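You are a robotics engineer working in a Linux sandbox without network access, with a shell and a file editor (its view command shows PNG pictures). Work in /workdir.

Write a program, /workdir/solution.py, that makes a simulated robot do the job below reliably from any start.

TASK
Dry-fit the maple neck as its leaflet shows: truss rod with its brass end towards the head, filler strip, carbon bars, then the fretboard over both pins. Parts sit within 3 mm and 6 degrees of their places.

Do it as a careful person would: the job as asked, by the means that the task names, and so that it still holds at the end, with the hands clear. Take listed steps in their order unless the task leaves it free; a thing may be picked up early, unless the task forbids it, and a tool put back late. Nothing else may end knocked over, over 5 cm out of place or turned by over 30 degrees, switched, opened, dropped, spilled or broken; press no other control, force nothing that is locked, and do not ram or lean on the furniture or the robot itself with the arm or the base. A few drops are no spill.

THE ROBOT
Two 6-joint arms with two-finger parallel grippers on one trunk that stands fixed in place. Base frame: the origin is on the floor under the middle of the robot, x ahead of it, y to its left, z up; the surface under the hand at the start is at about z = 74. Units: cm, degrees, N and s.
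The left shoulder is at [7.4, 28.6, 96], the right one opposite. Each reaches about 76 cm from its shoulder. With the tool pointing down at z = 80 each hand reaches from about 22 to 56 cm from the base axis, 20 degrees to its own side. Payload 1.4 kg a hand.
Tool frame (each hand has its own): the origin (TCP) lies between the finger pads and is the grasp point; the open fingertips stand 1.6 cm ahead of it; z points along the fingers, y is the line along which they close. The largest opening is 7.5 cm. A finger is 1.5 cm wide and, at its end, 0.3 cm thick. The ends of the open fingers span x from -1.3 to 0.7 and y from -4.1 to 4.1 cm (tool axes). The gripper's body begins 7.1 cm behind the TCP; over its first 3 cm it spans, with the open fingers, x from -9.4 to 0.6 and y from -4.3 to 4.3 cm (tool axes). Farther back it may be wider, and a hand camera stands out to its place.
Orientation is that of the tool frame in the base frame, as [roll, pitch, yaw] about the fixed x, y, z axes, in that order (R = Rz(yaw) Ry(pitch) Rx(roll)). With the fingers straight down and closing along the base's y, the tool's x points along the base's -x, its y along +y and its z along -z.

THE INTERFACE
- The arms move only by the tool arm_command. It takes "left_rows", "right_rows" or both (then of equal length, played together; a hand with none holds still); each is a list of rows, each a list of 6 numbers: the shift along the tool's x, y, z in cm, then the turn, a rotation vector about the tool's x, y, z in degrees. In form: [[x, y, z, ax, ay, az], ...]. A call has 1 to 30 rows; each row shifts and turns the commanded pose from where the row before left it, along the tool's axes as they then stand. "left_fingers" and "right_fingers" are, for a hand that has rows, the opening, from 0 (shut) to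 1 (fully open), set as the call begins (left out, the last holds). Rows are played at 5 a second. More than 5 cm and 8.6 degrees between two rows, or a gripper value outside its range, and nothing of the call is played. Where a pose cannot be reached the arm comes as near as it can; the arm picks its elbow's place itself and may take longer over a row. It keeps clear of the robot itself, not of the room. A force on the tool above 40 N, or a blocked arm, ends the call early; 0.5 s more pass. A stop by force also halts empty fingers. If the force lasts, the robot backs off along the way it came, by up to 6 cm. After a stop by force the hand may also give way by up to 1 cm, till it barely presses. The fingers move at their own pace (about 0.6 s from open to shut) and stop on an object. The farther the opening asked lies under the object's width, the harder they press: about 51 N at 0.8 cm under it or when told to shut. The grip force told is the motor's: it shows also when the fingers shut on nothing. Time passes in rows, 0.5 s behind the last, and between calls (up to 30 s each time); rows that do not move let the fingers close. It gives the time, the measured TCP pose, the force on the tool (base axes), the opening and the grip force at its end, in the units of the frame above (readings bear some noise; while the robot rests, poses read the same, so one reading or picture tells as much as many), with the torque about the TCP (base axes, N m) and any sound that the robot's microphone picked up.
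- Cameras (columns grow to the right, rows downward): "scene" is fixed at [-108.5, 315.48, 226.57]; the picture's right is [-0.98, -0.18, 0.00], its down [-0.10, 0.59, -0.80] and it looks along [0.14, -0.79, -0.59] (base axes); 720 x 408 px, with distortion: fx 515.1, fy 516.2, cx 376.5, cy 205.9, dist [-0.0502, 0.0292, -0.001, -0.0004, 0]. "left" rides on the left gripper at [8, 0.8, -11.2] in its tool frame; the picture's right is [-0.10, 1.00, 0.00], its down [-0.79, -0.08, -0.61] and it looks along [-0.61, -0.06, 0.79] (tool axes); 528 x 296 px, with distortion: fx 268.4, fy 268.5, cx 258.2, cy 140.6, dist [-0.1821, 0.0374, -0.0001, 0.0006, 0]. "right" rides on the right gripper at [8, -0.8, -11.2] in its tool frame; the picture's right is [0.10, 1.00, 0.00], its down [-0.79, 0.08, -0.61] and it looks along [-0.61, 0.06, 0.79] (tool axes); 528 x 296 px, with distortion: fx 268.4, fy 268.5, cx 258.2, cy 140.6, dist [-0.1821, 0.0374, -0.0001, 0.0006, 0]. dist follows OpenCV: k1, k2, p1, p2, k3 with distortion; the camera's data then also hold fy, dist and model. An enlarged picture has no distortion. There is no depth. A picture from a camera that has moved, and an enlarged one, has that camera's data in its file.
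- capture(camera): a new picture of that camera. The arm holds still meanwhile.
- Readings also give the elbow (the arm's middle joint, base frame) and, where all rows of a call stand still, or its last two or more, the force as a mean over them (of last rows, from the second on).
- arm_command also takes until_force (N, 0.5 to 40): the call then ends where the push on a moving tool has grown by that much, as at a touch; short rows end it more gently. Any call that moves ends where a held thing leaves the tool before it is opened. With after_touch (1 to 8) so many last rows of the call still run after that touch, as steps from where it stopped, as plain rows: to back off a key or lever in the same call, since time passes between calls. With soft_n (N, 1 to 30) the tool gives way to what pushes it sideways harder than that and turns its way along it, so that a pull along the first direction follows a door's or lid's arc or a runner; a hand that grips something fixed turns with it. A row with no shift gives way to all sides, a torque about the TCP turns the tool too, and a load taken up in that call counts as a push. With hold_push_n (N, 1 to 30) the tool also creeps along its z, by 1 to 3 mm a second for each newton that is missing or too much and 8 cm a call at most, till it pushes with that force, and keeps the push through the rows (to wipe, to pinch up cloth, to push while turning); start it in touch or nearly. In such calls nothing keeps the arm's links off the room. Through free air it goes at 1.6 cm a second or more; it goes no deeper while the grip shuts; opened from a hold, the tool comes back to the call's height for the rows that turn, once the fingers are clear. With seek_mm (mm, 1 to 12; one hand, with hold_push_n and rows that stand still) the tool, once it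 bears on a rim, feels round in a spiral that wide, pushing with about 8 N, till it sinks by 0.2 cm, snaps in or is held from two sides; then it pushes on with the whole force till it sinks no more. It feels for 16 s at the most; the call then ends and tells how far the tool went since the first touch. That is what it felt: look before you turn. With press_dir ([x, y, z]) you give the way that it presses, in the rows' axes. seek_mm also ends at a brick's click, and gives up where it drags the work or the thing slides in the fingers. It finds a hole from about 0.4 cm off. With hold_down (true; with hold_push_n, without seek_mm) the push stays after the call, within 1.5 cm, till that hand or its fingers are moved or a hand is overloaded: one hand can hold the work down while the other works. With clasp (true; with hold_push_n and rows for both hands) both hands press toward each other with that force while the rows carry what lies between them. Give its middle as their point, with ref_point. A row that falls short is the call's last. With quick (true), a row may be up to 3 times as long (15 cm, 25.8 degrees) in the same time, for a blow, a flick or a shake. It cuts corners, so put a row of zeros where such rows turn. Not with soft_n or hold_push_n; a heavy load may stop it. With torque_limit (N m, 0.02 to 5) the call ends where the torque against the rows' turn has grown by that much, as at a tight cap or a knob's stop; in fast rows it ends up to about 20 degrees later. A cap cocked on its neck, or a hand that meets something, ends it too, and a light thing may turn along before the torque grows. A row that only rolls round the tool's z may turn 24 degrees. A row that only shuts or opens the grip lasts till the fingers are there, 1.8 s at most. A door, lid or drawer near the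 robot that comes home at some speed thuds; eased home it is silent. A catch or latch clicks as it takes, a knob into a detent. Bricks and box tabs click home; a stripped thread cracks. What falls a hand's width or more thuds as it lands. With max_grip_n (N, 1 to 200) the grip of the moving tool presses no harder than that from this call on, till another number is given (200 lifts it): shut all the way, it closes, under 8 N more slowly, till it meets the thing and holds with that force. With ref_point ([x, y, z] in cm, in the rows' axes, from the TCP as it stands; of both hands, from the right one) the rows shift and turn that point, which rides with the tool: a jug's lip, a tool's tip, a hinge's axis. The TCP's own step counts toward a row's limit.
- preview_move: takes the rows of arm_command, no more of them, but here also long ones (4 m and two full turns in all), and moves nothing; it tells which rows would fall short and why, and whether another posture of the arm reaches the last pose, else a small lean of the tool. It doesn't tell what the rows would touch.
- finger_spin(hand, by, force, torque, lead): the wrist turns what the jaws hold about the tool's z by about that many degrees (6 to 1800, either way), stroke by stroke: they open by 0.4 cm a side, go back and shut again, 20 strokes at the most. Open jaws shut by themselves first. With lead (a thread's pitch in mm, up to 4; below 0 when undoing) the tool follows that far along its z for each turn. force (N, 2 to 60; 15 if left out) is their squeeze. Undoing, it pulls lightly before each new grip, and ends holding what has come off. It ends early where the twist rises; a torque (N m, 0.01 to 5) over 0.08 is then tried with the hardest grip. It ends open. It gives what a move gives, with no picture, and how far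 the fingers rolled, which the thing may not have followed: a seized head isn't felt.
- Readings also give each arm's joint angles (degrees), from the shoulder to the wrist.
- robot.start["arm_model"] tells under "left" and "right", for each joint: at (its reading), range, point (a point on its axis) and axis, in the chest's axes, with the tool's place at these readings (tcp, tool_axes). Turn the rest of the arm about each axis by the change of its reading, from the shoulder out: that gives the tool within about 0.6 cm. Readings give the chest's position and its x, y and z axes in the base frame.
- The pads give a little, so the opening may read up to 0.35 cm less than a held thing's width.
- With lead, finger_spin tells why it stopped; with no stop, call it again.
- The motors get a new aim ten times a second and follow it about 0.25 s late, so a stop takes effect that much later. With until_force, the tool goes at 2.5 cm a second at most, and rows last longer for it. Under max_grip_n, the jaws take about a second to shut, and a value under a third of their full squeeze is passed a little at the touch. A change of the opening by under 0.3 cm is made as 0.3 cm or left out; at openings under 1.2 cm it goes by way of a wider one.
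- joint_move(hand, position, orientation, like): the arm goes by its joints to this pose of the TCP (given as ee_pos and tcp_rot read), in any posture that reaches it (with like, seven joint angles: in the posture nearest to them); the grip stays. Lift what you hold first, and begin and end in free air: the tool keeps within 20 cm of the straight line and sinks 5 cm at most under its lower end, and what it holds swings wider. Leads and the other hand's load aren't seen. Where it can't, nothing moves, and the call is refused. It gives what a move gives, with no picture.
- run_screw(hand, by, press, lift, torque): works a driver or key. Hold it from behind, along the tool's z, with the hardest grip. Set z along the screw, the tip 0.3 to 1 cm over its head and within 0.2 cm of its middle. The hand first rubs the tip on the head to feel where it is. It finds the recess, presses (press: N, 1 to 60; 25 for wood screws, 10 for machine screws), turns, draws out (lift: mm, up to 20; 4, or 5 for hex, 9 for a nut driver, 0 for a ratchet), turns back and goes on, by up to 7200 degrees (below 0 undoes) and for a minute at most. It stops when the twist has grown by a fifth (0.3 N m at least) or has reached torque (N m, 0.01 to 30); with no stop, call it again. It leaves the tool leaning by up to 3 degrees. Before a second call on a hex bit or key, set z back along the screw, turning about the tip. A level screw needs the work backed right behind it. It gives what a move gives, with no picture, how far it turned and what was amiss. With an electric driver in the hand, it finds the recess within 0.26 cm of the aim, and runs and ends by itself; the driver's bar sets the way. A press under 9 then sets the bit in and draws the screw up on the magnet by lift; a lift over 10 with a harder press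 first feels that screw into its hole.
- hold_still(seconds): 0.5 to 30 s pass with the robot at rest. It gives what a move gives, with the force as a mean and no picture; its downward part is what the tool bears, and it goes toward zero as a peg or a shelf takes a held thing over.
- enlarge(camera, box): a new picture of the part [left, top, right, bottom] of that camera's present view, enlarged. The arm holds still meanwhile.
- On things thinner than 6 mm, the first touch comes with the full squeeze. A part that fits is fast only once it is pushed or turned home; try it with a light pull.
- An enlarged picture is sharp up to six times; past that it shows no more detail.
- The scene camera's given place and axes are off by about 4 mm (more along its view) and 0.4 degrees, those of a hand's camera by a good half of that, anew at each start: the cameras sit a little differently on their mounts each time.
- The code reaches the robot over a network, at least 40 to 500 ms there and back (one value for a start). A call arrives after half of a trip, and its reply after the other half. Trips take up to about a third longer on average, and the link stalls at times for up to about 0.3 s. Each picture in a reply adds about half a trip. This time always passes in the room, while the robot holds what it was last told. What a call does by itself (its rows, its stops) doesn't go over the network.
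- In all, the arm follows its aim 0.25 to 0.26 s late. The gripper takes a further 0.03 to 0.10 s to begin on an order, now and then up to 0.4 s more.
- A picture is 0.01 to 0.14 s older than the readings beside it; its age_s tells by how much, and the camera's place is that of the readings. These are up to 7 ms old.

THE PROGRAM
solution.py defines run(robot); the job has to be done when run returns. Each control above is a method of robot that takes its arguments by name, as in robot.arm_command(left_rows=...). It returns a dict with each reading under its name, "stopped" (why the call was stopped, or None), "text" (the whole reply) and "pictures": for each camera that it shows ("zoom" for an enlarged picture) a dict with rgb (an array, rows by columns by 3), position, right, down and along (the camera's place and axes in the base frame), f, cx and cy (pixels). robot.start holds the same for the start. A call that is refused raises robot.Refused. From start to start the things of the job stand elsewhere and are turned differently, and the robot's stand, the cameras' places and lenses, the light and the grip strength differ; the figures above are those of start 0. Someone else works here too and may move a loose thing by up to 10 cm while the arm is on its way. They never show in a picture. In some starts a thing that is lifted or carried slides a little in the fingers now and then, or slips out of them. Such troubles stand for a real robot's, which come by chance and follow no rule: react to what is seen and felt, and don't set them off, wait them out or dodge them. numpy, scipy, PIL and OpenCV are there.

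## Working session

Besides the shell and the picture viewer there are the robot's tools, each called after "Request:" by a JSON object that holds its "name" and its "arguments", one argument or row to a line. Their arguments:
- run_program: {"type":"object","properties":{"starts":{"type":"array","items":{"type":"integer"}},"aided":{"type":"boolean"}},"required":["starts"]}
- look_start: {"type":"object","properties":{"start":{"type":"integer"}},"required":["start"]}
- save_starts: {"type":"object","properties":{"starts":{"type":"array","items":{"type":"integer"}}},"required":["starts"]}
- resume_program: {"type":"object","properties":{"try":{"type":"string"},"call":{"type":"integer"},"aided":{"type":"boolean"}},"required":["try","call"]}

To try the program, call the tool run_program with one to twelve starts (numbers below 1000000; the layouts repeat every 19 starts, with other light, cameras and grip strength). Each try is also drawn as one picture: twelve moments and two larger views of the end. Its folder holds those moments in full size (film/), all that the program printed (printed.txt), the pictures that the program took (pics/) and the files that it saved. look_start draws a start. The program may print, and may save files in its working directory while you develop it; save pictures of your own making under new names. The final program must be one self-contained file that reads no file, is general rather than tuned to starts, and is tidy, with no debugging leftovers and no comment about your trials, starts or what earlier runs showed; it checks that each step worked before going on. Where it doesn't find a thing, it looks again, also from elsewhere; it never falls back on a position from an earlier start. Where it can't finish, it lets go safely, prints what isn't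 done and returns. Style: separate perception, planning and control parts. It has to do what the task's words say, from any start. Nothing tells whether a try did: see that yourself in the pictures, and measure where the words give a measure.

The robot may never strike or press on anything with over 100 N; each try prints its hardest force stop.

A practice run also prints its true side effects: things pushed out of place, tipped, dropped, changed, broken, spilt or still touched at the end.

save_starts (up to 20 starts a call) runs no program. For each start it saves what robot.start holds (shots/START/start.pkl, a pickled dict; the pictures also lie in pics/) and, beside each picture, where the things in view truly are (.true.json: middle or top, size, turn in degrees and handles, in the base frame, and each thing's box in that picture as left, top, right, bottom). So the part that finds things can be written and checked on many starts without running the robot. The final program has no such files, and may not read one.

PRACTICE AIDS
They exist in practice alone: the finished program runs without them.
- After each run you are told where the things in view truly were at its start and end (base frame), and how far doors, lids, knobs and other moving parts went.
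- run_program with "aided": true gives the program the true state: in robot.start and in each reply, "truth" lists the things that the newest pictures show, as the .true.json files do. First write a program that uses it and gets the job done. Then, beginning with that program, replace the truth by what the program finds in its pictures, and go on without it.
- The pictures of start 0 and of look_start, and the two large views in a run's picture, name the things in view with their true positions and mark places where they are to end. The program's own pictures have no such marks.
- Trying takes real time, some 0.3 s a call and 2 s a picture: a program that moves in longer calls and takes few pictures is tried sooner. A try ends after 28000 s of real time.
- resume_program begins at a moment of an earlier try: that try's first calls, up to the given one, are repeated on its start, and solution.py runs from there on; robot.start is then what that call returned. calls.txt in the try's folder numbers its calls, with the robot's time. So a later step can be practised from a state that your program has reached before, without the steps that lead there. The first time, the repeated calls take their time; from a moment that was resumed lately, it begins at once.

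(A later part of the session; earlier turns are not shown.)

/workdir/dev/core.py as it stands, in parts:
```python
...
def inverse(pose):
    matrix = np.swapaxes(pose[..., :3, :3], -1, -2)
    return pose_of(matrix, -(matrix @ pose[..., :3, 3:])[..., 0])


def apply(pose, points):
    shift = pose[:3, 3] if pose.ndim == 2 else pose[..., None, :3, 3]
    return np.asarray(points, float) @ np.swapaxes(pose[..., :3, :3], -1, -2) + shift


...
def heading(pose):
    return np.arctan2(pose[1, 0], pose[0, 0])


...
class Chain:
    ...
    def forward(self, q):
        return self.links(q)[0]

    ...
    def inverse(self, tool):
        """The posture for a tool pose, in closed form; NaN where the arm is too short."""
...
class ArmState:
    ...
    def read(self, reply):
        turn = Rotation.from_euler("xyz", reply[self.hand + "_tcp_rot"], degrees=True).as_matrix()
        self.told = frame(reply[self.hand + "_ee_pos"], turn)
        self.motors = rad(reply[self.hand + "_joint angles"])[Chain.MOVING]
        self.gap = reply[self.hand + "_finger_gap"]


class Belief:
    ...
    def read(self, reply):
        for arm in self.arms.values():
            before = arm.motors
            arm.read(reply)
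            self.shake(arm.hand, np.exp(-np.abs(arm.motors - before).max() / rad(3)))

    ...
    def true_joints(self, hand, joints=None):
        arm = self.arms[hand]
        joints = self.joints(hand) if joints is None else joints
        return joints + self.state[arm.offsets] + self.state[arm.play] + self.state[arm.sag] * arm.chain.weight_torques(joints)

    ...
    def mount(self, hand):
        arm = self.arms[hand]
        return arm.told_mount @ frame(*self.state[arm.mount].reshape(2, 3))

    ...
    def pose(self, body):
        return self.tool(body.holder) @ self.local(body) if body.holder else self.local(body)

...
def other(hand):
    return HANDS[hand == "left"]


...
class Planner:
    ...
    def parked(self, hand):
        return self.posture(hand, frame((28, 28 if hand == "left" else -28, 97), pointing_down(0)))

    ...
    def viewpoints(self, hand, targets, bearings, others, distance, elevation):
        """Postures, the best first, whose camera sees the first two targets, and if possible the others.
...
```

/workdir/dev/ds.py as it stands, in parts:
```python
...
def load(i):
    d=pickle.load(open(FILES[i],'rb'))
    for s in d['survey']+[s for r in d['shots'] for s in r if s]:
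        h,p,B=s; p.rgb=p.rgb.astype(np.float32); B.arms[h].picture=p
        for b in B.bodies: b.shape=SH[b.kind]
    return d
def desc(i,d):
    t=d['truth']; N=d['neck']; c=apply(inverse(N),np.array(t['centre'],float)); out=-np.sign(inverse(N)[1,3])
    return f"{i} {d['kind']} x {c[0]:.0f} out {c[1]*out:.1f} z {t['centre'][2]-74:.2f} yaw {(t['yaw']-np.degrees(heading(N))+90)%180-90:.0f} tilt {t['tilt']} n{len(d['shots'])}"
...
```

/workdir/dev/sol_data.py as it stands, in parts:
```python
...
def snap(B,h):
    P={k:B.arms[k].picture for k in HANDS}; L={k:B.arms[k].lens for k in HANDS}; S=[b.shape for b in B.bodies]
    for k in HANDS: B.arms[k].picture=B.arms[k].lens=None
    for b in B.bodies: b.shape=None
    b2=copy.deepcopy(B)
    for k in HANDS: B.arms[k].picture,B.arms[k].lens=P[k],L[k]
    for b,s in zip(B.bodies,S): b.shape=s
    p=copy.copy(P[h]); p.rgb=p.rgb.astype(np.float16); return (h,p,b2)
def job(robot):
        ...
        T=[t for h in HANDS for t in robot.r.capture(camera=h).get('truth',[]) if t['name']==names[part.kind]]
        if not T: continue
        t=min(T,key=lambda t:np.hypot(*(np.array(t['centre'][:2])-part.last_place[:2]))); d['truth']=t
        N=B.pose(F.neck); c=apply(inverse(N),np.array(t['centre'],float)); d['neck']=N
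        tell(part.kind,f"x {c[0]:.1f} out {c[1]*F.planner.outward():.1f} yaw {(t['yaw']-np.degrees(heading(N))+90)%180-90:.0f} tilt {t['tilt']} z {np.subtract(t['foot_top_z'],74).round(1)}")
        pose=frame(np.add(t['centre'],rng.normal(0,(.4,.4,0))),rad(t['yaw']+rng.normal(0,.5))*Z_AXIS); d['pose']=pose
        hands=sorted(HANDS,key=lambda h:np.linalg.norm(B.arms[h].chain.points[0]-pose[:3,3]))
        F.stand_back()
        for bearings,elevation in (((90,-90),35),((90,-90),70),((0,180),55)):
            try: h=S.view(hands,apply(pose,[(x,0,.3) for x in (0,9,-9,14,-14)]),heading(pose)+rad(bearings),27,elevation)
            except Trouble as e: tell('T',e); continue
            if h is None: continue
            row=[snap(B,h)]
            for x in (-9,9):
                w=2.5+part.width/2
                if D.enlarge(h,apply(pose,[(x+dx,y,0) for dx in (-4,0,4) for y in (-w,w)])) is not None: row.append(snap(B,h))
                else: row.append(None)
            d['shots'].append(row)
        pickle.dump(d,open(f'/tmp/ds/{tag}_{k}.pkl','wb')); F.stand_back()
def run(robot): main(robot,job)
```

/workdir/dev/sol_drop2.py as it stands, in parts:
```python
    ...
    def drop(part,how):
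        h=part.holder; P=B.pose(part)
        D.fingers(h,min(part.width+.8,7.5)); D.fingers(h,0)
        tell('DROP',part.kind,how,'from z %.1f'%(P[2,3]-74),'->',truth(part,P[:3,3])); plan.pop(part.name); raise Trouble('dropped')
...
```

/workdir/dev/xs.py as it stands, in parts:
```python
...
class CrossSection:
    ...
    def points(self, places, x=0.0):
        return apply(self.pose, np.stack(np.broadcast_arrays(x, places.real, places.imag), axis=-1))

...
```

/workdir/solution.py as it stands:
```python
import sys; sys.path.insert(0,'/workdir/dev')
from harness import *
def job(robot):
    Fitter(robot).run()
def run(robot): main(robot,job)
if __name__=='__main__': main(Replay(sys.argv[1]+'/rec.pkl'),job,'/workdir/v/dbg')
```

View /workdir/v/s.png

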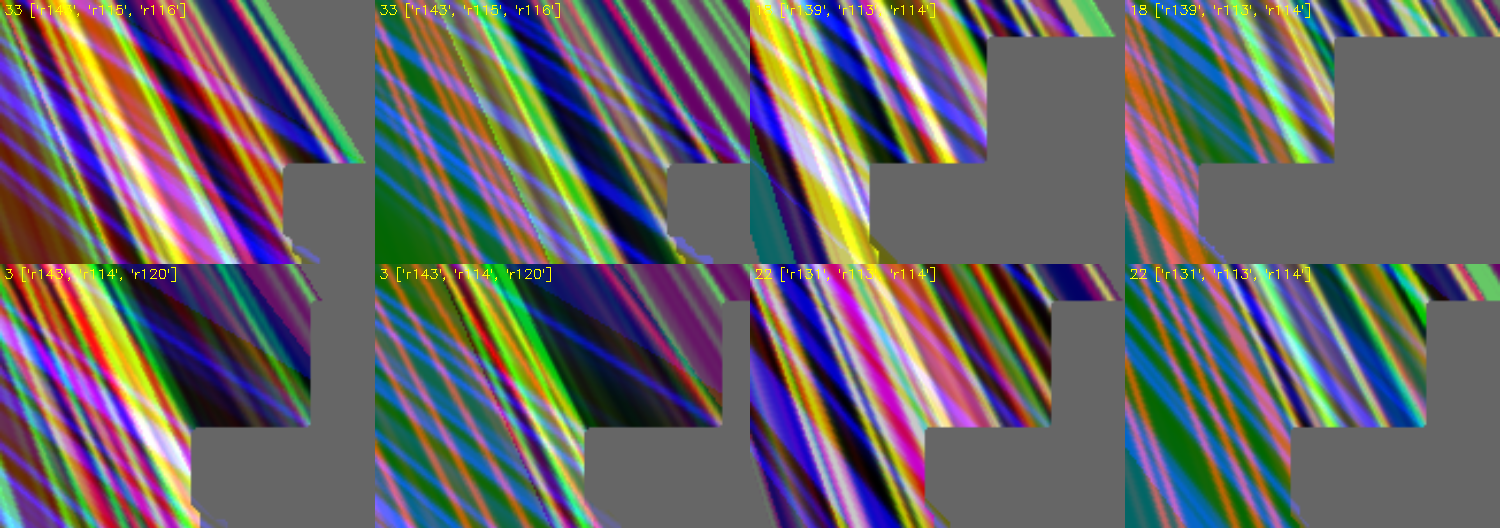

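```bash
cd /workdir/dev; cat > xv.py <<'E'
from xs import *
for i in range(0,59,3):
    d=load(i); B=d['shots'][0][0][2]; pose=d['pose']
    for h in HANDS: B.arms[h].lens=d['survey'][HANDS.index(h)][1]
    P=Planner(B,B.bodies[0]); far=-np.sign(inverse(pose)[1,3]); r=[]
    hands=sorted(HANDS,key=lambda h:np.linalg.norm(B.arms[h].chain.points[0]-pose[:3,3]))
    for bear,el,dist in (((60,120),60,24),((90,),65,24)):
      for h in hands:
        J=P.viewpoints(h,apply(pose,[(x,0,.3) for x in (0,7,-7,11,-11)]),heading(pose)+far*rad(bear),P.parked(other(h)),dist,el)
        if len(J):
            e=(inverse(pose)@B.arms[h].chain.forward(B.true_joints(h,J[:25]))@B.mount(h))[:,:3,3]; a=np.degrees(np.arctan2(e[:,2],-far*e[:,1]))
            r.append(f'{h[0]} {a[0]:.0f} (max {a.max():.0f}) x{e[0,0]:.0f} d{np.linalg.norm(e[0]):.0f}')
    print(desc(i,d)[:28],d['neck'][:2,3].round(),r)
E
python3 xv.py
```

```text
0 rod x -1 out -6.2 z 0.50 y [48.  1.] ['l 112 (max 121) x-5 d24', 'r 112 (max 121) x5 d24', 'l 114 (max 121) x-3 d24', 'r 105 (max 121) x0 d24']
3 bar x 1 out -4.6 z 0.50 ya [48.  1.] ['r 112 (max 116) x5 d24', 'l 112 (max 116) x-5 d24', 'r 105 (max 115) x0 d24', 'l 105 (max 115) x0 d24']
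6 filler x 7 out -14.6 z 1.6 [45.  2.] ['r 113 (max 133) x3 d24', 'l 113 (max 127) x-5 d28', 'r 113 (max 125) x3 d24', 'l 113 (max 122) x-5 d28']
9 board x 1 out 7.4 z 1.40 y [45.  2.] ['l 89 (max 97) x-17 d24', 'r 98 (max 98) x5 d24', 'l 97 (max 97) x-5 d24', 'r 98 (max 98) x5 d24']
12 bar x 2 out -13.6 z 1.70  [50. -4.] ['r 104 (max 127) x3 d24', 'l 113 (max 119) x-4 d24', 'r 104 (max 124) x3 d24', 'l 113 (max 119) x-4 d24']
15 rod x 0 out -0.3 z 3.90 y [ 37. -32.] ['r 112 (max 116) x5 d24', 'l 44 (max 44) x-30 d39', 'r 115 (max 115) x0 d24', 'l 44 (max 44) x-30 d39']
18 bar x -2 out -3.5 z 2.30  [ 37. -32.] ['r 111 (max 114) x5 d24', 'l 45 (max 56) x-22 d28', 'r 104 (max 115) x2 d24', 'l 45 (max 56) x-22 d28']
21 filler x 4 out -5.3 z 1.4 [ 44. -14.] ['r 108 (max 137) x7 d24', 'l 135 (max 135) x-19 d24', 'r 114 (max 121) x2 d24', 'l 135 (max 135) x-19 d24']
24 board x 1 out 6.0 z 1.60  [ 44. -14.] ['r 100 (max 103) x4 d24', 'l 92 (max 92) x-22 d24', 'r 100 (max 103) x4 d24', 'l 92 (max 92) x-22 d24']
27 bar x 6 out -6.1 z 0.20 y [54.  0.] ['r 107 (max 115) x7 d24', 'l 101 (max 122) x-4 d24', 'r 104 (max 115) x2 d28', 'l 101 (max 122) x-4 d24']
30 rod x 1 out -4.2 z 2.60 y [ 49. -11.] ['r 112 (max 121) x6 d28', 'l 108 (max 116) x-19 d24', 'r 104 (max 121) x2 d28', 'l 108 (max 116) x-19 d24']
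33 bar x 2 out -7.3 z 0.20 y [ 49. -11.] ['r 112 (max 124) x6 d28', 'l 108 (max 117) x-7 d24', 'r 112 (max 124) x6 d28', 'l 108 (max 135) x-7 d24']
36 filler x 6 out -13.7 z 1. [ 55. -11.] ['r 111 (max 132) x6 d24', 'l 125 (max 125) x-24 d28', 'r 111 (max 120) x6 d24', 'l 125 (max 140) x-24 d28']
39 board x 2 out 5.5 z 2.00  [ 55. -10.] ['r 59 (max 68) x21 d24', 'l 64 (max 64) x-29 d33', 'r 59 (max 68) x21 d24', 'l 64 (max 64) x-29 d33']
42 bar x 0 out -0.9 z 3.40 y [ 43. -10.] ['r 108 (max 116) x7 d24', 'l 108 (max 119) x-7 d24', 'r 114 (max 116) x3 d24', 'l 108 (max 119) x-7 d24']
45 rod x 1 out -11.2 z 1.50  [44. -6.] ['r 113 (max 124) x4 d24', 'l 113 (max 128) x-4 d24', 'r 113 (max 124) x4 d24', 'l 113 (max 122) x-4 d24']
48 board x -2 out 6.9 z 1.50 [43. -6.] ['r 97 (max 97) x6 d24', 'l 101 (max 106) x-4 d24', 'r 97 (max 97) x6 d24', 'l 101 (max 106) x-4 d24']
51 bar x 5 out -5.3 z 0.70 y [46. 16.] ['l 114 (max 130) x-3 d24', 'r 44 (max 55) x19 d24', 'l 114 (max 124) x-3 d24', 'r 44 (max 55) x19 d24']
54 rod x 8 out -4.3 z 2.00 y [37. 17.] ['l 122 (max 124) x-6 d24', 'r 55 (max 91) x21 d24', 'l 114 (max 124) x-2 d24', 'r 91 (max 93) x-6 d24']
57 bar x 8 out -5.4 z 3.20 y [37. 17.] ['l 113 (max 124) x-4 d24', 'r 106 (max 106) x8 d24', 'l 115 (max 123) x-1 d24', 'r 106 (max 106) x8 d24']
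```

```bash
cd /workdir/dev; mv /tmp/ds /tmp/ds_old; mkdir /tmp/ds; PYTHONPATH=. python3 - <<'E'
from ed import *
s=open('sol_data.py').read()
s=s.replace("for bearings,elevation in (((90,-90),35),((90,-90),70),((0,180),55)):","far=-np.sign(inverse(pose)[1,3])\n        for bearings,elevation in (((-90,),35),((-90,),70),((60,120),60)):")
s=s.replace("(0,9,-9,14,-14)]),heading(pose)+rad(bearings),27,","(0,7,-7,10,-10)]),heading(pose)+far*rad(bearings),24,").replace("for x in (-9,9):","for x in (-7,7):").replace("for dx in (-4,0,4)","for dx in (-3,0,3)")
s=s.replace("pickle.dump(d,","d['after']=snap(B,h or 'left'); pickle.dump(d,")
open('sol_data.py','w').write(s)
E
cat drop.json; python3 - <<'E'
import json; c=json.load(open('/workdir/dev/drop.json')); c['seed']=77; json.dump(c,open('/workdir/dev/drop.json','w'))
E
cp sol_data.py ../solution.py; cat ed.py
```

```text
{"seed":0,"attempts":6,"parts":[0,2,3,4],"lift":0.45,"stop":0}
def sub(f,*pairs):
    p='/workdir/dev/'+f; s=open(p).read()
    for a,b in zip(pairs[::2],pairs[1::2]):
        assert s.count(a)==1,(f,a,s.count(a)); s=s.replace(a,b)
    open(p,'w').write(s)
def between(f,a,b,new):
    p='/workdir/dev/'+f; s=open(p).read(); assert s.count(a)==1,(f,a,s.count(a)); i=s.index(a); j=s.index(b,i+1) if b else len(s)
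    open(p,'w').write(s[:i]+new+s[j:])
```

Request:
{"name": "run_program", "arguments": {
  "starts": [0,1,2,4,5,6,8,10,11,13]
}}

```text
start 0: the program ran to its end; ended at 262 s after 198 calls; force stops 0; side effects: none; picture: runs/051_start0/film.png
truly, at the start (base frame, cm): truss rod middle [30.7, -10.5, 75.7], turned -96.0 degrees; mahogany filler strip middle [24.7, -9.8, 75.5], turned -96.0 degrees; carbon bar middle [27.7, -10.3, 75.7], turned -96.0 degrees; carbon bar middle [33.6, -11.7, 75.7], turned -96.0 degrees; slotted fretboard middle [56.1, 0.8, 75.5], turned -87.0 degrees; strip rest middle [29.2, -10.0, 74.7], turned -96.0 degrees; tuner bushing middle [26.5, 35.5, 75.6], turned -5.0 degrees; fretboard rest middle [56.1, 0.8, 74.6], turned -87.0 degrees; tuner bushing middle [26.5, 38.7, 75.6], turned -22.0 degrees; tuner bushing middle [26.5, 41.9, 75.6], turned -39.0 degrees; bushing block middle [26.5, 43.5, 74.8], turned -90.0 degrees; slotted bone nut middle [31.8, 43.5, 74.5], turned -86.0 degrees
truly, at the end (base frame, cm): truss rod middle [40.5, -3.5, 76.6], turned -90.0 degrees; mahogany filler strip middle [38.6, -3.2, 74.3], turned -90.0 degrees; carbon bar middle [45.3, -1.0, 77.6], turned -91.0 degrees; carbon bar middle [36.2, -6.4, 74.2], turned -91.0 degrees; slotted fretboard middle [51.2, 0.3, 76.0], turned -90.0 degrees; strip rest middle [28.7, -10.1, 74.7], turned -94.0 degrees; fretboard rest middle [56.0, 0.7, 74.6], turned -87.0 degrees; neck leaflet middle [72.6, -6.2, 87.3], turned -90.0 degrees
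[ 93.0] T the right arm was held back
real 286 sim 261.1 at 10:28:55

start 1: the program ran to its end; ended at 394 s after 222 calls; force stops 0; side effects: none; picture: runs/051_start1/film.png
truly, at the start (base frame, cm): truss rod middle [31.2, -19.8, 75.7], turned -137.0 degrees; mahogany filler strip middle [27.1, -15.4, 75.5], turned -137.0 degrees; carbon bar middle [29.1, -17.7, 75.7], turned -137.0 degrees; carbon bar middle [32.6, -22.6, 75.7], turned -137.0 degrees; slotted fretboard middle [44.4, -41.7, 75.5], turned -135.0 degrees; fretboard rest middle [44.4, -41.7, 74.6], turned -135.0 degrees; strip rest middle [30.4, -18.5, 74.7], turned -137.0 degrees; neck leaflet middle [57.5, -50.6, 87.3], turned -134.0 degrees; tuner bushing middle [50.9, 6.4, 75.6], turned -50.0 degrees; tuner bushing middle [53.2, 8.6, 75.6], turned -67.0 degrees; tuner bushing middle [55.4, 10.9, 75.6], turned -84.0 degrees; bushing block middle [56.6, 12.0, 74.8], turned -135.0 degrees; tuner bushing middle [57.7, 13.2, 75.6], turned -101.0 degrees; slotted bone nut middle [60.3, 8.3, 74.5], turned -131.0 degrees; tuner bushing middle [60.0, 15.4, 75.6], turned -118.0 degrees
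truly, at the end (base frame, cm): truss rod middle [34.3, -23.6, 74.4], turned -138.0 degrees; mahogany filler strip middle [37.1, -23.8, 74.3], turned -136.0 degrees; carbon bar middle [36.5, -26.6, 76.6], turned -135.0 degrees; carbon bar middle [38.6, -30.6, 76.3], turned -135.0 degrees; slotted fretboard middle [42.4, -37.3, 75.9], turned -139.0 degrees; strip rest middle [30.2, -18.3, 74.7], turned -137.0 degrees; fretboard rest middle [44.4, -41.7, 74.6], turned -135.0 degrees; neck leaflet middle [57.5, -50.6, 87.3], turned -134.0 degrees; bushing block middle [56.6, 12.0, 74.8], turned -135.0 degrees
real 386 sim 392.1 at 10:30:13

start 2: the program ran to its end; ended at 316 s after 216 calls; force stops 0; side effects: none; picture: runs/051_start2/film.png
truly, at the start (base frame, cm): truss rod middle [35.5, -12.4, 75.7], turned -91.0 degrees; mahogany filler strip middle [29.5, -12.2, 75.5], turned -91.0 degrees; carbon bar middle [32.5, -12.4, 75.7], turned -91.0 degrees; carbon bar middle [38.5, -13.2, 75.7], turned -91.0 degrees; slotted fretboard middle [59.7, -13.9, 75.5], turned -92.0 degrees; strip rest middle [34.0, -12.0, 74.7], turned -91.0 degrees; tuner bushing middle [31.5, 25.5, 75.6], turned -5.0 degrees; tuner bushing middle [31.5, 28.7, 75.6], turned -22.0 degrees; tuner bushing middle [31.5, 31.9, 75.6], turned -39.0 degrees; bushing block middle [31.5, 33.5, 74.8], turned -90.0 degrees; fretboard rest middle [59.7, -13.9, 74.6], turned -92.0 degrees; tuner bushing middle [31.5, 35.1, 75.6], turned -56.0 degrees; slotted bone nut middle [36.8, 33.5, 74.5], turned -86.0 degrees; tuner bushing middle [31.5, 38.3, 75.6], turned -73.0 degrees
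truly, at the end (base frame, cm): truss rod middle [35.4, -12.4, 75.7], turned -91.0 degrees; mahogany filler strip middle [37.2, -10.3, 75.5], turned -92.0 degrees; carbon bar middle [41.8, -10.2, 74.5], turned -91.0 degrees; carbon bar middle [47.9, -10.2, 77.6], turned -90.0 degrees; slotted fretboard middle [55.8, -12.1, 75.9], turned -89.0 degrees; strip rest middle [34.0, -12.0, 74.7], turned -91.0 degrees; fretboard rest middle [59.8, -13.9, 74.6], turned -92.0 degrees; neck leaflet middle [76.4, -13.0, 87.3], turned -94.0 degrees; bushing block middle [31.5, 33.5, 74.8], turned -90.0 degrees
[ 38.6] T the right arm did not finish a move: stopped in row 7 (right hand): the held thing left the tool; the commanded pose is now the measured one
real 322 sim 315.0 at 10:29:10

start 4: the program ran to its end; ended at 280 s after 209 calls; force stops 0; side effects: none; picture: runs/051_start4/film.png
truly, at the start (base frame, cm): truss rod middle [39.5, -3.1, 75.7], turned -40.0 degrees; mahogany filler strip middle [35.6, -7.7, 75.5], turned -40.0 degrees; carbon bar middle [37.6, -5.5, 75.7], turned -40.0 degrees; carbon bar middle [42.0, -1.4, 75.7], turned -40.0 degrees; slotted fretboard middle [46.4, 25.9, 75.5], turned -48.0 degrees; strip rest middle [38.2, -4.1, 74.7], turned -40.0 degrees; fretboard rest middle [46.4, 25.9, 74.6], turned -48.0 degrees; neck leaflet middle [61.3, 33.3, 87.3], turned -44.0 degrees
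truly, at the end (base frame, cm): truss rod middle [38.7, 11.2, 77.0], turned -44.0 degrees; mahogany filler strip middle [39.7, 15.5, 76.1], turned -45.0 degrees; carbon bar middle [40.4, 5.9, 74.5], turned -42.0 degrees; carbon bar middle [37.8, 15.0, 77.9], turned -45.0 degrees; slotted fretboard middle [45.7, 23.8, 75.1], turned -50.0 degrees; strip rest middle [38.1, -4.1, 74.7], turned -40.0 degrees; fretboard rest middle [48.2, 27.6, 74.6], turned -43.0 degrees; neck leaflet middle [61.3, 33.3, 87.3], turned -44.0 degrees
real 318 sim 279.6 at 10:28:48

start 5: the program ran to its end; ended at 309 s after 226 calls; force stops 0; side effects: none; picture: runs/051_start5/film.png
truly, at the start (base frame, cm): truss rod middle [40.7, -17.2, 75.7], turned -83.0 degrees; mahogany filler strip middle [34.7, -17.9, 75.5], turned -83.0 degrees; carbon bar middle [37.7, -17.6, 75.7], turned -83.0 degrees; carbon bar middle [43.8, -17.6, 75.7], turned -83.0 degrees; slotted fretboard middle [65.0, -15.0, 75.5], turned -91.0 degrees; strip rest middle [39.2, -17.0, 74.7], turned -83.0 degrees; tuner bushing middle [36.5, 25.5, 75.6], turned -5.0 degrees; tuner bushing middle [36.5, 28.7, 75.6], turned -22.0 degrees; tuner bushing middle [36.5, 31.9, 75.6], turned -39.0 degrees; fretboard rest middle [65.0, -15.0, 74.6], turned -91.0 degrees; bushing block middle [36.5, 33.5, 74.8], turned -90.0 degrees; tuner bushing middle [36.5, 35.1, 75.6], turned -56.0 degrees; slotted bone nut middle [41.8, 33.5, 74.5], turned -86.0 degrees
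truly, at the end (base frame, cm): truss rod middle [50.0, -13.3, 76.6], turned -88.0 degrees; mahogany filler strip middle [45.6, -15.0, 75.1], turned -85.0 degrees; carbon bar middle [51.5, -11.2, 77.9], turned -89.0 degrees; carbon bar middle [46.7, -16.6, 74.5], turned -85.0 degrees; slotted fretboard middle [60.7, -11.4, 75.4], turned -89.0 degrees; strip rest middle [39.4, -17.0, 74.7], turned -83.0 degrees; bushing block middle [36.5, 33.5, 74.8], turned -90.0 degrees; fretboard rest middle [67.2, -14.9, 74.6], turned -87.0 degrees; neck leaflet middle [80.8, -14.6, 87.3], turned -90.0 degrees; tuner leaflet middle [82.9, 46.5, 87.3], turned -90.0 degrees; neck rest middle [64.0, 52.6, 75.0], turned -90.0 degrees; gold tuner middle [38.6, 48.5, 76.0], turned -90.0 degrees; fretted mahogany neck middle [64.0, 53.4, 77.3], turned -90.0 degrees
real 320 sim 308.4 at 10:29:26

start 6: the program ran to its end; ended at 270 s after 203 calls; force stops 0; side effects: none; picture: runs/051_start6/film.png
truly, at the start (base frame, cm): truss rod middle [41.4, 0.8, 75.7], turned -40.0 degrees; mahogany filler strip middle [37.6, -3.8, 75.5], turned -40.0 degrees; carbon bar middle [39.6, -1.5, 75.7], turned -40.0 degrees; carbon bar middle [44.0, 2.6, 75.7], turned -40.0 degrees; slotted fretboard middle [53.3, 23.5, 75.5], turned -45.0 degrees; fretboard rest middle [53.3, 23.5, 74.6], turned -45.0 degrees; strip rest middle [40.2, -0.1, 74.7], turned -40.0 degrees; neck leaflet middle [61.7, 38.8, 87.3], turned -46.0 degrees; bushing block middle [2.1, 35.4, 74.8], turned -45.0 degrees
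truly, at the end (base frame, cm): truss rod middle [43.5, 6.5, 74.5], turned -41.0 degrees; mahogany filler strip middle [44.7, 12.5, 76.4], turned -43.0 degrees; carbon bar middle [43.8, 7.5, 74.5], turned -42.0 degrees; carbon bar middle [43.9, 9.6, 74.2], turned -44.0 degrees; slotted fretboard middle [49.6, 20.8, 75.7], turned -44.0 degrees; strip rest middle [40.2, -0.2, 74.7], turned -40.0 degrees; fretboard rest middle [54.4, 24.6, 74.6], turned -43.0 degrees; neck leaflet middle [61.7, 38.8, 87.3], turned -46.0 degrees
real 290 sim 269.3 at 10:28:38

start 8: the program ran to its end; ended at 305 s after 247 calls; force stops 0; side effects: none; picture: runs/051_start8/film.png
truly, at the start (base frame, cm): truss rod middle [41.7, -13.0, 75.7], turned -93.0 degrees; mahogany filler strip middle [35.7, -12.6, 75.5], turned -93.0 degrees; carbon bar middle [38.7, -12.9, 75.7], turned -93.0 degrees; carbon bar middle [44.7, -14.0, 75.7], turned -93.0 degrees; slotted fretboard middle [65.1, -10.8, 75.5], turned -88.0 degrees; strip rest middle [40.2, -12.5, 74.7], turned -93.0 degrees; tuner bushing middle [36.5, 35.5, 75.6], turned -5.0 degrees; fretboard rest middle [65.1, -10.8, 74.6], turned -88.0 degrees; tuner bushing middle [36.5, 38.7, 75.6], turned -22.0 degrees
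truly, at the end (base frame, cm): truss rod middle [54.1, -3.3, 76.8], turned -90.0 degrees; mahogany filler strip middle [50.2, -2.1, 76.4], turned -90.0 degrees; carbon bar middle [46.8, -4.6, 74.2], turned -91.0 degrees; carbon bar middle [44.3, -14.0, 75.7], turned -93.0 degrees; slotted fretboard middle [59.9, -5.7, 75.7], turned -89.0 degrees; strip rest middle [39.8, -12.5, 74.7], turned -93.0 degrees; fretboard rest middle [65.6, -10.8, 74.6], turned -90.0 degrees; neck leaflet middle [82.0, -5.0, 87.3], turned -91.0 degrees; bushing block middle [36.5, 43.5, 74.8], turned -90.0 degrees
[198.8] T the second carbon bar was not found
real 343 sim 303.5 at 10:29:32

start 10: the program ran to its end; ended at 363 s after 198 calls; force stops 0; side effects: none; picture: runs/051_start10/film.png
truly, at the start (base frame, cm): truss rod middle [31.8, -23.0, 75.7], turned -95.0 degrees; mahogany filler strip middle [25.8, -22.5, 75.5], turned -95.0 degrees; carbon bar middle [28.8, -22.9, 75.7], turned -95.0 degrees; carbon bar middle [34.7, -24.1, 75.7], turned -95.0 degrees; slotted fretboard middle [56.1, -12.9, 75.5], turned -88.0 degrees; strip rest middle [30.3, -22.6, 74.7], turned -95.0 degrees; tuner bushing middle [26.5, 20.5, 75.6], turned -5.0 degrees; tuner bushing middle [26.5, 23.7, 75.6], turned -22.0 degrees; tuner bushing middle [26.5, 26.9, 75.6], turned -39.0 degrees; fretboard rest middle [56.1, -12.9, 74.6], turned -88.0 degrees; bushing block middle [26.5, 28.5, 74.8], turned -90.0 degrees; slotted bone nut middle [31.8, 28.5, 74.5], turned -86.0 degrees; tuner bushing middle [26.5, 30.1, 75.6], turned -56.0 degrees; tuner bushing middle [26.5, 33.3, 75.6], turned -73.0 degrees
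truly, at the end (base frame, cm): truss rod middle [37.1, -17.1, 74.4], turned -90.0 degrees; carbon bar middle [44.8, -15.2, 77.9], turned -90.0 degrees; carbon bar middle [39.7, -18.7, 76.2], turned -91.0 degrees; slotted fretboard middle [52.4, -13.9, 75.4], turned -89.0 degrees; fretboard rest middle [56.1, -12.9, 74.6], turned -88.0 degrees; strip rest middle [29.7, -22.6, 74.7], turned -93.0 degrees; neck leaflet middle [72.7, -26.3, 87.3], turned -91.0 degrees; bushing block middle [26.5, 28.5, 74.8], turned -90.0 degrees
[271.0] T the right arm did not finish a move: out of reach
real 365 sim 361.3 at 10:29:35

start 11: the program ran to its end; ended at 306 s after 218 calls; force stops 0; side effects: none; picture: runs/051_start11/film.png
truly, at the start (base frame, cm): truss rod middle [35.1, 2.3, 75.7], turned -91.0 degrees; mahogany filler strip middle [29.1, 2.4, 75.5], turned -91.0 degrees; carbon bar middle [32.1, 2.3, 75.7], turned -91.0 degrees; carbon bar middle [38.1, 1.4, 75.7], turned -91.0 degrees; slotted fretboard middle [60.6, -7.2, 75.5], turned -88.0 degrees; strip rest middle [33.6, 2.7, 74.7], turned -91.0 degrees; tuner bushing middle [31.5, 35.5, 75.6], turned -5.0 degrees; fretboard rest middle [60.6, -7.2, 74.6], turned -88.0 degrees; tuner bushing middle [31.5, 38.7, 75.6], turned -22.0 degrees; tuner bushing middle [31.5, 41.9, 75.6], turned -39.0 degrees; bushing block middle [31.5, 43.5, 74.8], turned -90.0 degrees; tuner bushing middle [31.5, 45.1, 75.6], turned -56.0 degrees
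truly, at the end (base frame, cm): truss rod middle [46.9, -0.6, 77.9], turned -90.0 degrees; mahogany filler strip middle [49.0, -0.3, 76.1], turned -90.0 degrees; carbon bar middle [42.6, -0.6, 74.2], turned -92.0 degrees; carbon bar middle [39.6, 1.1, 74.5], turned -91.0 degrees; slotted fretboard middle [55.2, -3.1, 75.6], turned -89.0 degrees; strip rest middle [33.0, 2.7, 74.7], turned -91.0 degrees; fretboard rest middle [61.3, -7.2, 74.6], turned -92.0 degrees; neck leaflet middle [78.2, -5.9, 87.3], turned -90.0 degrees; bushing block middle [31.5, 43.5, 74.8], turned -90.0 degrees
real 342 sim 305.3 at 10:29:12

start 13: the program ran to its end; ended at 276 s after 224 calls; force stops 0; side effects: none; picture: runs/051_start13/film.png
truly, at the start (base frame, cm): truss rod middle [36.8, 0.3, 75.7], turned -89.0 degrees; mahogany filler strip middle [30.8, 0.3, 75.5], turned -89.0 degrees; carbon bar middle [33.8, 0.2, 75.7], turned -89.0 degrees; carbon bar middle [39.9, -0.6, 75.7], turned -89.0 degrees; slotted fretboard middle [61.4, -9.4, 75.5], turned -92.0 degrees; strip rest middle [35.3, 0.6, 74.7], turned -89.0 degrees; tuner bushing middle [31.5, 30.5, 75.6], turned -5.0 degrees; tuner bushing middle [31.5, 33.7, 75.6], turned -22.0 degrees; tuner bushing middle [31.5, 36.9, 75.6], turned -39.0 degrees; bushing block middle [31.5, 38.5, 74.8], turned -90.0 degrees; slotted bone nut middle [36.8, 38.5, 74.5], turned -86.0 degrees; tuner bushing middle [31.5, 40.1, 75.6], turned -56.0 degrees; tuner bushing middle [31.5, 43.3, 75.6], turned -73.0 degrees; fretboard rest middle [61.4, -9.4, 74.6], turned -92.0 degrees; tuner bushing middle [31.5, 46.5, 75.6], turned -90.0 degrees
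truly, at the end (base frame, cm): truss rod middle [47.4, -5.6, 77.9], turned -92.0 degrees; mahogany filler strip middle [42.4, -2.4, 74.3], turned -89.0 degrees; carbon bar middle [45.7, -2.4, 76.2], turned -89.0 degrees; carbon bar middle [41.6, -1.7, 74.2], turned -89.0 degrees; slotted fretboard middle [55.0, -7.1, 75.6], turned -89.0 degrees; strip rest middle [34.5, 0.4, 74.7], turned -88.0 degrees; fretboard rest middle [61.4, -9.4, 74.6], turned -92.0 degrees; neck leaflet middle [77.4, -8.5, 87.3], turned -91.0 degrees; bushing block middle [31.5, 38.5, 74.8], turned -90.0 degrees
[253.9] T the right arm did not finish a move: stopped in row 5 (right hand): the held thing left the tool; the commanded pose is now the measured one
real 316 sim 275.5 at 10:28:46
```

Request:
{"name": "run_program", "arguments": {
  "starts": [0,1,2,4,5,6,8,13],
  "aided": true
}}

```text
start 0: the program ran to its end; ended at 421 s after 287 calls; force stops 0; side effects: none; picture: runs/052_start0/film.png
truly, at the start (base frame, cm): truss rod middle [30.7, -10.5, 75.7], turned -96.0 degrees; mahogany filler strip middle [24.7, -9.8, 75.5], turned -96.0 degrees; carbon bar middle [27.7, -10.3, 75.7], turned -96.0 degrees; carbon bar middle [33.6, -11.7, 75.7], turned -96.0 degrees; slotted fretboard middle [56.1, 0.8, 75.5], turned -87.0 degrees; strip rest middle [29.2, -10.0, 74.7], turned -96.0 degrees; tuner bushing middle [26.5, 35.5, 75.6], turned -5.0 degrees; fretboard rest middle [56.1, 0.8, 74.6], turned -87.0 degrees; tuner bushing middle [26.5, 38.7, 75.6], turned -22.0 degrees; tuner bushing middle [26.5, 41.9, 75.6], turned -39.0 degrees; bushing block middle [26.5, 43.5, 74.8], turned -90.0 degrees; slotted bone nut middle [31.8, 43.5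, 74.5], turned -86.0 degrees
truly, at the end (base frame, cm): truss rod middle [39.8, -3.3, 76.4], turned -90.0 degrees; mahogany filler strip middle [24.7, -9.9, 75.5], turned -96.0 degrees; carbon bar middle [33.5, -0.6, 75.6], turned -94.0 degrees; carbon bar middle [33.6, -11.7, 75.7], turned -97.0 degrees; slotted fretboard middle [50.8, 0.2, 75.4], turned -89.0 degrees; bushing block middle [26.5, 43.5, 74.8], turned -90.0 degrees; strip rest middle [29.2, -10.0, 74.7], turned -96.0 degrees; gold tuner middle [28.6, 64.4, 76.0], turned -95.0 degrees; fretboard rest middle [56.7, 0.7, 74.6], turned -89.0 degrees
[ 57.5] rod x 4.8 out -4.9 yaw -3 tilt 90 z [2.  2.8]
[116.3] T the right arm did not finish a move: stopped in row 3 (right hand): the held thing left the tool; the commanded pose is now the measured one
[136.4] filler x 10.4 out -20.4 yaw -9 tilt 0 z [1.2 1.8]
[217.2] bar x 2.1 out -13.3 yaw 16 tilt 99 z [0.3 3.5]
[273.8] T the second carbon bar is caught by its corners
[290.5] bar x 12.8 out -11.5 yaw -9 tilt 0 z [1.2 2.1]
[392.4] board x 1.6 out 6.2 yaw -1 tilt 26 z [-0.3  3.2]
real 456 sim 421.4 at 10:38:48

start 1: the program ran to its end; ended at 560 s after 303 calls; force stops 0; side effects: none; picture: runs/052_start1/film.png
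truly, at the start (base frame, cm): truss rod middle [31.2, -19.8, 75.7], turned -137.0 degrees; mahogany filler strip middle [27.1, -15.4, 75.5], turned -137.0 degrees; carbon bar middle [29.1, -17.7, 75.7], turned -137.0 degrees; carbon bar middle [32.6, -22.6, 75.7], turned -137.0 degrees; slotted fretboard middle [44.4, -41.7, 75.5], turned -135.0 degrees; fretboard rest middle [44.4, -41.7, 74.6], turned -135.0 degrees; strip rest middle [30.4, -18.5, 74.7], turned -137.0 degrees; neck leaflet middle [57.5, -50.6, 87.3], turned -134.0 degrees; tuner bushing middle [50.9, 6.4, 75.6], turned -50.0 degrees; tuner bushing middle [53.2, 8.6, 75.6], turned -67.0 degrees; tuner bushing middle [55.4, 10.9, 75.6], turned -84.0 degrees; bushing block middle [56.6, 12.0, 74.8], turned -135.0 degrees; tuner bushing middle [57.7, 13.2, 75.6], turned -101.0 degrees; slotted bone nut middle [60.3, 8.3, 74.5], turned -131.0 degrees; tuner bushing middle [60.0, 15.4, 75.6], turned -118.0 degrees
truly, at the end (base frame, cm): truss rod middle [34.9, -24.2, 74.4], turned -139.0 degrees; mahogany filler strip middle [37.9, -29.9, 77.7], turned -136.0 degrees; carbon bar middle [33.6, -19.6, 75.7], turned -136.0 degrees; carbon bar middle [38.7, -30.5, 76.3], turned -135.0 degrees; slotted fretboard middle [44.1, -41.5, 75.5], turned -137.0 degrees; strip rest middle [30.3, -18.4, 74.7], turned -136.0 degrees; fretboard rest middle [44.4, -41.7, 74.6], turned -135.0 degrees; tuner bushing middle [50.9, 6.4, 75.6], turned -50.0 degrees; tuner bushing middle [53.2, 8.6, 75.6], turned -67.0 degrees; neck leaflet middle [57.5, -50.6, 87.3], turned -134.0 degrees; tuner bushing middle [55.4, 10.9, 75.6], turned -84.0 degrees; tuner bushing middle [57.7, 13.2, 75.6], turned -101.0 degrees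; bushing block middle [56.6, 12.0, 74.8], turned -135.0 degrees; tuner bushing middle [60.0, 15.4, 75.6], turned -118.0 degrees; tuner bushing middle [62.2, 17.7, 75.6], turned -135.0 degrees
[ 92.8] rod x -3.3 out -7.1 yaw -3 tilt 90 z [-0.1  0.9]
[208.4] filler x -1.7 out -0.6 yaw 1 tilt 0 z [3.4 4. ]
[313.8] bar x -1.8 out -0.1 yaw 1 tilt 0 z [1.8 2.8]
[432.3] bar x -5.7 out -11.5 yaw 0 tilt 0 z [1.2 2.1]
[503.0] T the right arm did not finish a move: stopped in row 9 (right hand): the held thing left the tool; the commanded pose is now the measured one
[528.2] board x 2.0 out 11.6 yaw -1 tilt 0 z [1.2 1.8]
real 569 sim 559.6 at 10:40:41

start 2: the program ran to its end; ended at 480 s after 301 calls; force stops 0; side effects: none; picture: runs/052_start2/film.png
truly, at the start (base frame, cm): truss rod middle [35.5, -12.4, 75.7], turned -91.0 degrees; mahogany filler strip middle [29.5, -12.2, 75.5], turned -91.0 degrees; carbon bar middle [32.5, -12.4, 75.7], turned -91.0 degrees; carbon bar middle [38.5, -13.2, 75.7], turned -91.0 degrees; slotted fretboard middle [59.7, -13.9, 75.5], turned -92.0 degrees; strip rest middle [34.0, -12.0, 74.7], turned -91.0 degrees; tuner bushing middle [31.5, 25.5, 75.6], turned -5.0 degrees; tuner bushing middle [31.5, 28.7, 75.6], turned -22.0 degrees; tuner bushing middle [31.5, 31.9, 75.6], turned -39.0 degrees; bushing block middle [31.5, 33.5, 74.8], turned -90.0 degrees; fretboard rest middle [59.7, -13.9, 74.6], turned -92.0 degrees; tuner bushing middle [31.5, 35.1, 75.6], turned -56.0 degrees; slotted bone nut middle [36.8, 33.5, 74.5], turned -86.0 degrees; tuner bushing middle [31.5, 38.3, 75.6], turned -73.0 degrees
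truly, at the end (base frame, cm): truss rod middle [35.7, -12.4, 75.7], turned -91.0 degrees; mahogany filler strip middle [40.7, -9.9, 74.3], turned -89.0 degrees; carbon bar middle [37.1, -10.8, 75.7], turned -90.0 degrees; carbon bar middle [41.3, -11.4, 74.5], turned -89.0 degrees; slotted fretboard middle [57.8, -13.5, 75.9], turned -96.0 degrees; bushing block middle [31.5, 33.5, 74.8], turned -90.0 degrees; strip rest middle [34.1, -12.0, 74.7], turned -91.0 degrees; gold tuner middle [33.6, 48.5, 76.0], turned -90.0 degrees; gold tuner middle [33.6, 54.4, 76.0], turned -95.0 degrees; gold tuner middle [33.7, 59.8, 76.0], turned -78.0 degrees; fretboard rest middle [59.7, -13.9, 74.6], turned -92.0 degrees; gold tuner middle [33.6, 65.8, 76.0], turned -87.0 degrees
[ 40.7] T the right arm did not finish a move: stopped in row 7 (right hand): the held thing left the tool; the commanded pose is now the measured one
[ 61.6] rod x 2.0 out -14.1 yaw -0 tilt 0 z [1.2 2.1]
[150.4] filler x -0.8 out -8.4 yaw -0 tilt 180 z [0.  0.6]
[237.2] bar x 2.6 out -10.7 yaw -0 tilt 0 z [1.2 2.1]
[325.2] bar x 0.8 out -8.0 yaw 1 tilt 180 z [0.  0.9]
[448.9] board x 2.4 out 8.4 yaw -5 tilt 2 z [0.9 3. ]
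real 514 sim 479.9 at 10:39:46

start 4: the program ran to its end; ended at 418 s after 281 calls; force stops 0; side effects: none; picture: runs/052_start4/film.png
truly, at the start (base frame, cm): truss rod middle [39.5, -3.1, 75.7], turned -40.0 degrees; mahogany filler strip middle [35.6, -7.7, 75.5], turned -40.0 degrees; carbon bar middle [37.6, -5.5, 75.7], turned -40.0 degrees; carbon bar middle [42.0, -1.4, 75.7], turned -40.0 degrees; slotted fretboard middle [46.4, 25.9, 75.5], turned -48.0 degrees; strip rest middle [38.2, -4.1, 74.7], turned -40.0 degrees; fretboard rest middle [46.4, 25.9, 74.6], turned -48.0 degrees; neck leaflet middle [61.3, 33.3, 87.3], turned -44.0 degrees
truly, at the end (base frame, cm): truss rod middle [40.2, 12.7, 77.9], turned -48.0 degrees; mahogany filler strip middle [39.0, 7.7, 74.3], turned -45.0 degrees; carbon bar middle [39.3, 4.0, 74.8], turned -42.0 degrees; carbon bar middle [41.3, 4.0, 74.2], turned -45.0 degrees; slotted fretboard middle [45.9, 25.8, 75.5], turned -48.0 degrees; fretboard rest middle [46.4, 25.8, 74.6], turned -48.0 degrees; strip rest middle [38.3, -4.0, 74.7], turned -40.0 degrees; neck leaflet middle [61.3, 33.3, 87.3], turned -44.0 degrees; bushing block middle [-5.0, 35.4, 74.8], turned -45.0 degrees
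[ 65.7] rod x 5.1 out -0.8 yaw -3 tilt 0 z [3.4 4.3]
[147.7] filler x 7.8 out -5.4 yaw -0 tilt 0 z [0.  0.6]
[231.3] bar x 12.1 out -6.3 yaw -0 tilt 90 z [0.  0.5]
[314.0] bar x 10.6 out -7.6 yaw 3 tilt 5 z [0.  1.5]
[371.3] T the left arm did not finish a move: stopped in row 7 (left hand): the held thing left the tool; the commanded pose is now the measured one
[392.8] board x -0.0 out 12.6 yaw -3 tilt 0 z [1.2 1.8]
real 461 sim 417.5 at 10:38:37

start 5: the program ran to its end; ended at 448 s after 302 calls; force stops 0; side effects: none; picture: runs/052_start5/film.png
truly, at the start (base frame, cm): truss rod middle [40.7, -17.2, 75.7], turned -83.0 degrees; mahogany filler strip middle [34.7, -17.9, 75.5], turned -83.0 degrees; carbon bar middle [37.7, -17.6, 75.7], turned -83.0 degrees; carbon bar middle [43.8, -17.6, 75.7], turned -83.0 degrees; slotted fretboard middle [65.0, -15.0, 75.5], turned -91.0 degrees; strip rest middle [39.2, -17.0, 74.7], turned -83.0 degrees; tuner bushing middle [36.5, 25.5, 75.6], turned -5.0 degrees; tuner bushing middle [36.5, 28.7, 75.6], turned -22.0 degrees; tuner bushing middle [36.5, 31.9, 75.6], turned -39.0 degrees; fretboard rest middle [65.0, -15.0, 74.6], turned -91.0 degrees; bushing block middle [36.5, 33.5, 74.8], turned -90.0 degrees; tuner bushing middle [36.5, 35.1, 75.6], turned -56.0 degrees; slotted bone nut middle [41.8, 33.5, 74.5], turned -86.0 degrees
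truly, at the end (base frame, cm): truss rod middle [47.4, -13.4, 74.4], turned -87.0 degrees; mahogany filler strip middle [48.4, -13.1, 74.7], turned -89.0 degrees; carbon bar middle [48.9, -14.2, 76.0], turned -88.0 degrees; carbon bar middle [50.7, -12.4, 76.6], turned -88.0 degrees; slotted fretboard middle [60.2, -13.3, 75.6], turned -89.0 degrees; tuner bushing middle [36.5, 25.5, 75.6], turned -5.0 degrees; bushing block middle [36.5, 33.5, 74.8], turned -90.0 degrees; strip rest middle [39.0, -17.0, 74.7], turned -83.0 degrees; slotted bone nut middle [41.8, 33.5, 74.5], turned -86.0 degrees
[ 59.7] rod x 3.3 out -7.3 yaw 2 tilt 90 z [-0.1  0.9]
[147.1] filler x 2.9 out -6.3 yaw 0 tilt 3 z [0.  1.4]
[226.2] bar x 4.0 out -6.0 yaw 2 tilt 3 z [0.7 3.4]
[305.4] bar x 2.3 out -4.2 yaw 2 tilt 0 z [2.1 3. ]
[424.0] board x 3.0 out 5.1 yaw 1 tilt 31 z [-0.4  3.5]
real 490 sim 447.8 at 10:39:05

start 6: the program ran to its end; ended at 427 s after 291 calls; force stops 0; side effects: none; picture: runs/052_start6/film.png
truly, at the start (base frame, cm): truss rod middle [41.4, 0.8, 75.7], turned -40.0 degrees; mahogany filler strip middle [37.6, -3.8, 75.5], turned -40.0 degrees; carbon bar middle [39.6, -1.5, 75.7], turned -40.0 degrees; carbon bar middle [44.0, 2.6, 75.7], turned -40.0 degrees; slotted fretboard middle [53.3, 23.5, 75.5], turned -45.0 degrees; fretboard rest middle [53.3, 23.5, 74.6], turned -45.0 degrees; strip rest middle [40.2, -0.1, 74.7], turned -40.0 degrees; neck leaflet middle [61.7, 38.8, 87.3], turned -46.0 degrees; bushing block middle [2.1, 35.4, 74.8], turned -45.0 degrees
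truly, at the end (base frame, cm): truss rod middle [43.5, 6.6, 74.5], turned -41.0 degrees; mahogany filler strip middle [40.4, 2.4, 75.5], turned -37.0 degrees; carbon bar middle [43.6, 9.8, 74.5], turned -43.0 degrees; carbon bar middle [45.2, 6.3, 74.5], turned -41.0 degrees; slotted fretboard middle [51.0, 21.5, 75.9], turned -50.0 degrees; bushing block middle [2.1, 35.4, 74.8], turned -45.0 degrees; fretboard rest middle [53.3, 23.5, 74.6], turned -45.0 degrees; strip rest middle [40.2, -0.1, 74.7], turned -40.0 degrees; neck leaflet middle [61.7, 38.8, 87.3], turned -46.0 degrees
[ 71.8] rod x 5.1 out -8.3 yaw 6 tilt 0 z [0.  0.9]
[152.0] filler x 6.0 out -13.5 yaw 10 tilt 0 z [1.2 1.8]
[236.5] bar x 6.4 out -7.4 yaw 6 tilt 0 z [0.  0.9]
[317.9] bar x 2.7 out -6.1 yaw 4 tilt 0 z [0.  0.9]
[400.8] board x -0.6 out 7.3 yaw -3 tilt 2 z [0.9 3. ]
real 464 sim 427.0 at 10:38:40

start 8: the program ran to its end; ended at 475 s after 315 calls; force stops 0; side effects: none; picture: runs/052_start8/film.png
truly, at the start (base frame, cm): truss rod middle [41.7, -13.0, 75.7], turned -93.0 degrees; mahogany filler strip middle [35.7, -12.6, 75.5], turned -93.0 degrees; carbon bar middle [38.7, -12.9, 75.7], turned -93.0 degrees; carbon bar middle [44.7, -14.0, 75.7], turned -93.0 degrees; slotted fretboard middle [65.1, -10.8, 75.5], turned -88.0 degrees; strip rest middle [40.2, -12.5, 74.7], turned -93.0 degrees; tuner bushing middle [36.5, 35.5, 75.6], turned -5.0 degrees; fretboard rest middle [65.1, -10.8, 74.6], turned -88.0 degrees; tuner bushing middle [36.5, 38.7, 75.6], turned -22.0 degrees
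truly, at the end (base frame, cm): truss rod middle [53.8, -3.2, 77.9], turned -87.0 degrees; mahogany filler strip middle [46.3, -2.2, 75.0], turned -95.0 degrees; carbon bar middle [48.3, -4.3, 74.5], turned -90.0 degrees; carbon bar middle [47.6, -7.3, 74.5], turned -90.0 degrees; slotted fretboard middle [61.2, -4.6, 75.3], turned -91.0 degrees; bushing block middle [36.5, 43.5, 74.8], turned -90.0 degrees; strip rest middle [39.6, -12.5, 74.7], turned -93.0 degrees; gold tuner middle [38.6, 58.5, 76.0], turned -90.0 degrees; gold tuner middle [38.6, 64.4, 76.0], turned -95.0 degrees
[ 62.7] rod x 3.7 out 0.2 yaw 3 tilt 0 z [3.4 4.4]
[147.5] filler x 3.2 out -2.2 yaw -2 tilt 0 z [3.4 4. ]
[230.4] bar x 7.7 out -6.1 yaw 0 tilt 180 z [0.  0.9]
[313.3] bar x 4.7 out -5.5 yaw -1 tilt 180 z [0.  0.9]
[447.7] board x 4.9 out 7.4 yaw -1 tilt 22 z [-0.3  2.8]
real 542 sim 475.0 at 10:39:57

start 13: the program ran to its end; ended at 411 s after 306 calls; force stops 0; side effects: none; picture: runs/052_start13/film.png
truly, at the start (base frame, cm): truss rod middle [36.8, 0.3, 75.7], turned -89.0 degrees; mahogany filler strip middle [30.8, 0.3, 75.5], turned -89.0 degrees; carbon bar middle [33.8, 0.2, 75.7], turned -89.0 degrees; carbon bar middle [39.9, -0.6, 75.7], turned -89.0 degrees; slotted fretboard middle [61.4, -9.4, 75.5], turned -92.0 degrees; strip rest middle [35.3, 0.6, 74.7], turned -89.0 degrees; tuner bushing middle [31.5, 30.5, 75.6], turned -5.0 degrees; tuner bushing middle [31.5, 33.7, 75.6], turned -22.0 degrees; tuner bushing middle [31.5, 36.9, 75.6], turned -39.0 degrees; bushing block middle [31.5, 38.5, 74.8], turned -90.0 degrees; slotted bone nut middle [36.8, 38.5, 74.5], turned -86.0 degrees; tuner bushing middle [31.5, 40.1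, 75.6], turned -56.0 degrees; tuner bushing middle [31.5, 43.3, 75.6], turned -73.0 degrees; fretboard rest middle [61.4, -9.4, 74.6], turned -92.0 degrees; tuner bushing middle [31.5, 46.5, 75.6], turned -90.0 degrees
truly, at the end (base frame, cm): truss rod middle [48.4, -5.7, 77.9], turned -89.0 degrees; mahogany filler strip middle [43.4, -2.8, 75.4], turned -85.0 degrees; carbon bar middle [46.9, -4.5, 77.9], turned -90.0 degrees; carbon bar middle [49.1, -4.5, 77.8], turned -89.0 degrees; slotted fretboard middle [56.3, -7.9, 75.3], turned -90.0 degrees; bushing block middle [31.5, 38.5, 74.8], turned -90.0 degrees; strip rest middle [34.4, 0.4, 74.7], turned -88.0 degrees; fretboard rest middle [62.2, -9.4, 74.6], turned -92.0 degrees
[ 55.4] rod x 0.4 out -0.4 yaw 1 tilt 0 z [3.4 4.4]
[132.1] filler x -2.5 out -5.4 yaw 5 tilt 3 z [0.  2.8]
[209.5] bar x -0.7 out 0.3 yaw 1 tilt 28 z [3.1 4.4]
[286.9] bar x -0.7 out -1.9 yaw -0 tilt 0 z [3.4 4.3]
[387.9] board x 2.7 out 7.6 yaw 0 tilt 22 z [-0.3  2.8]
real 465 sim 410.8 at 10:38:56
```

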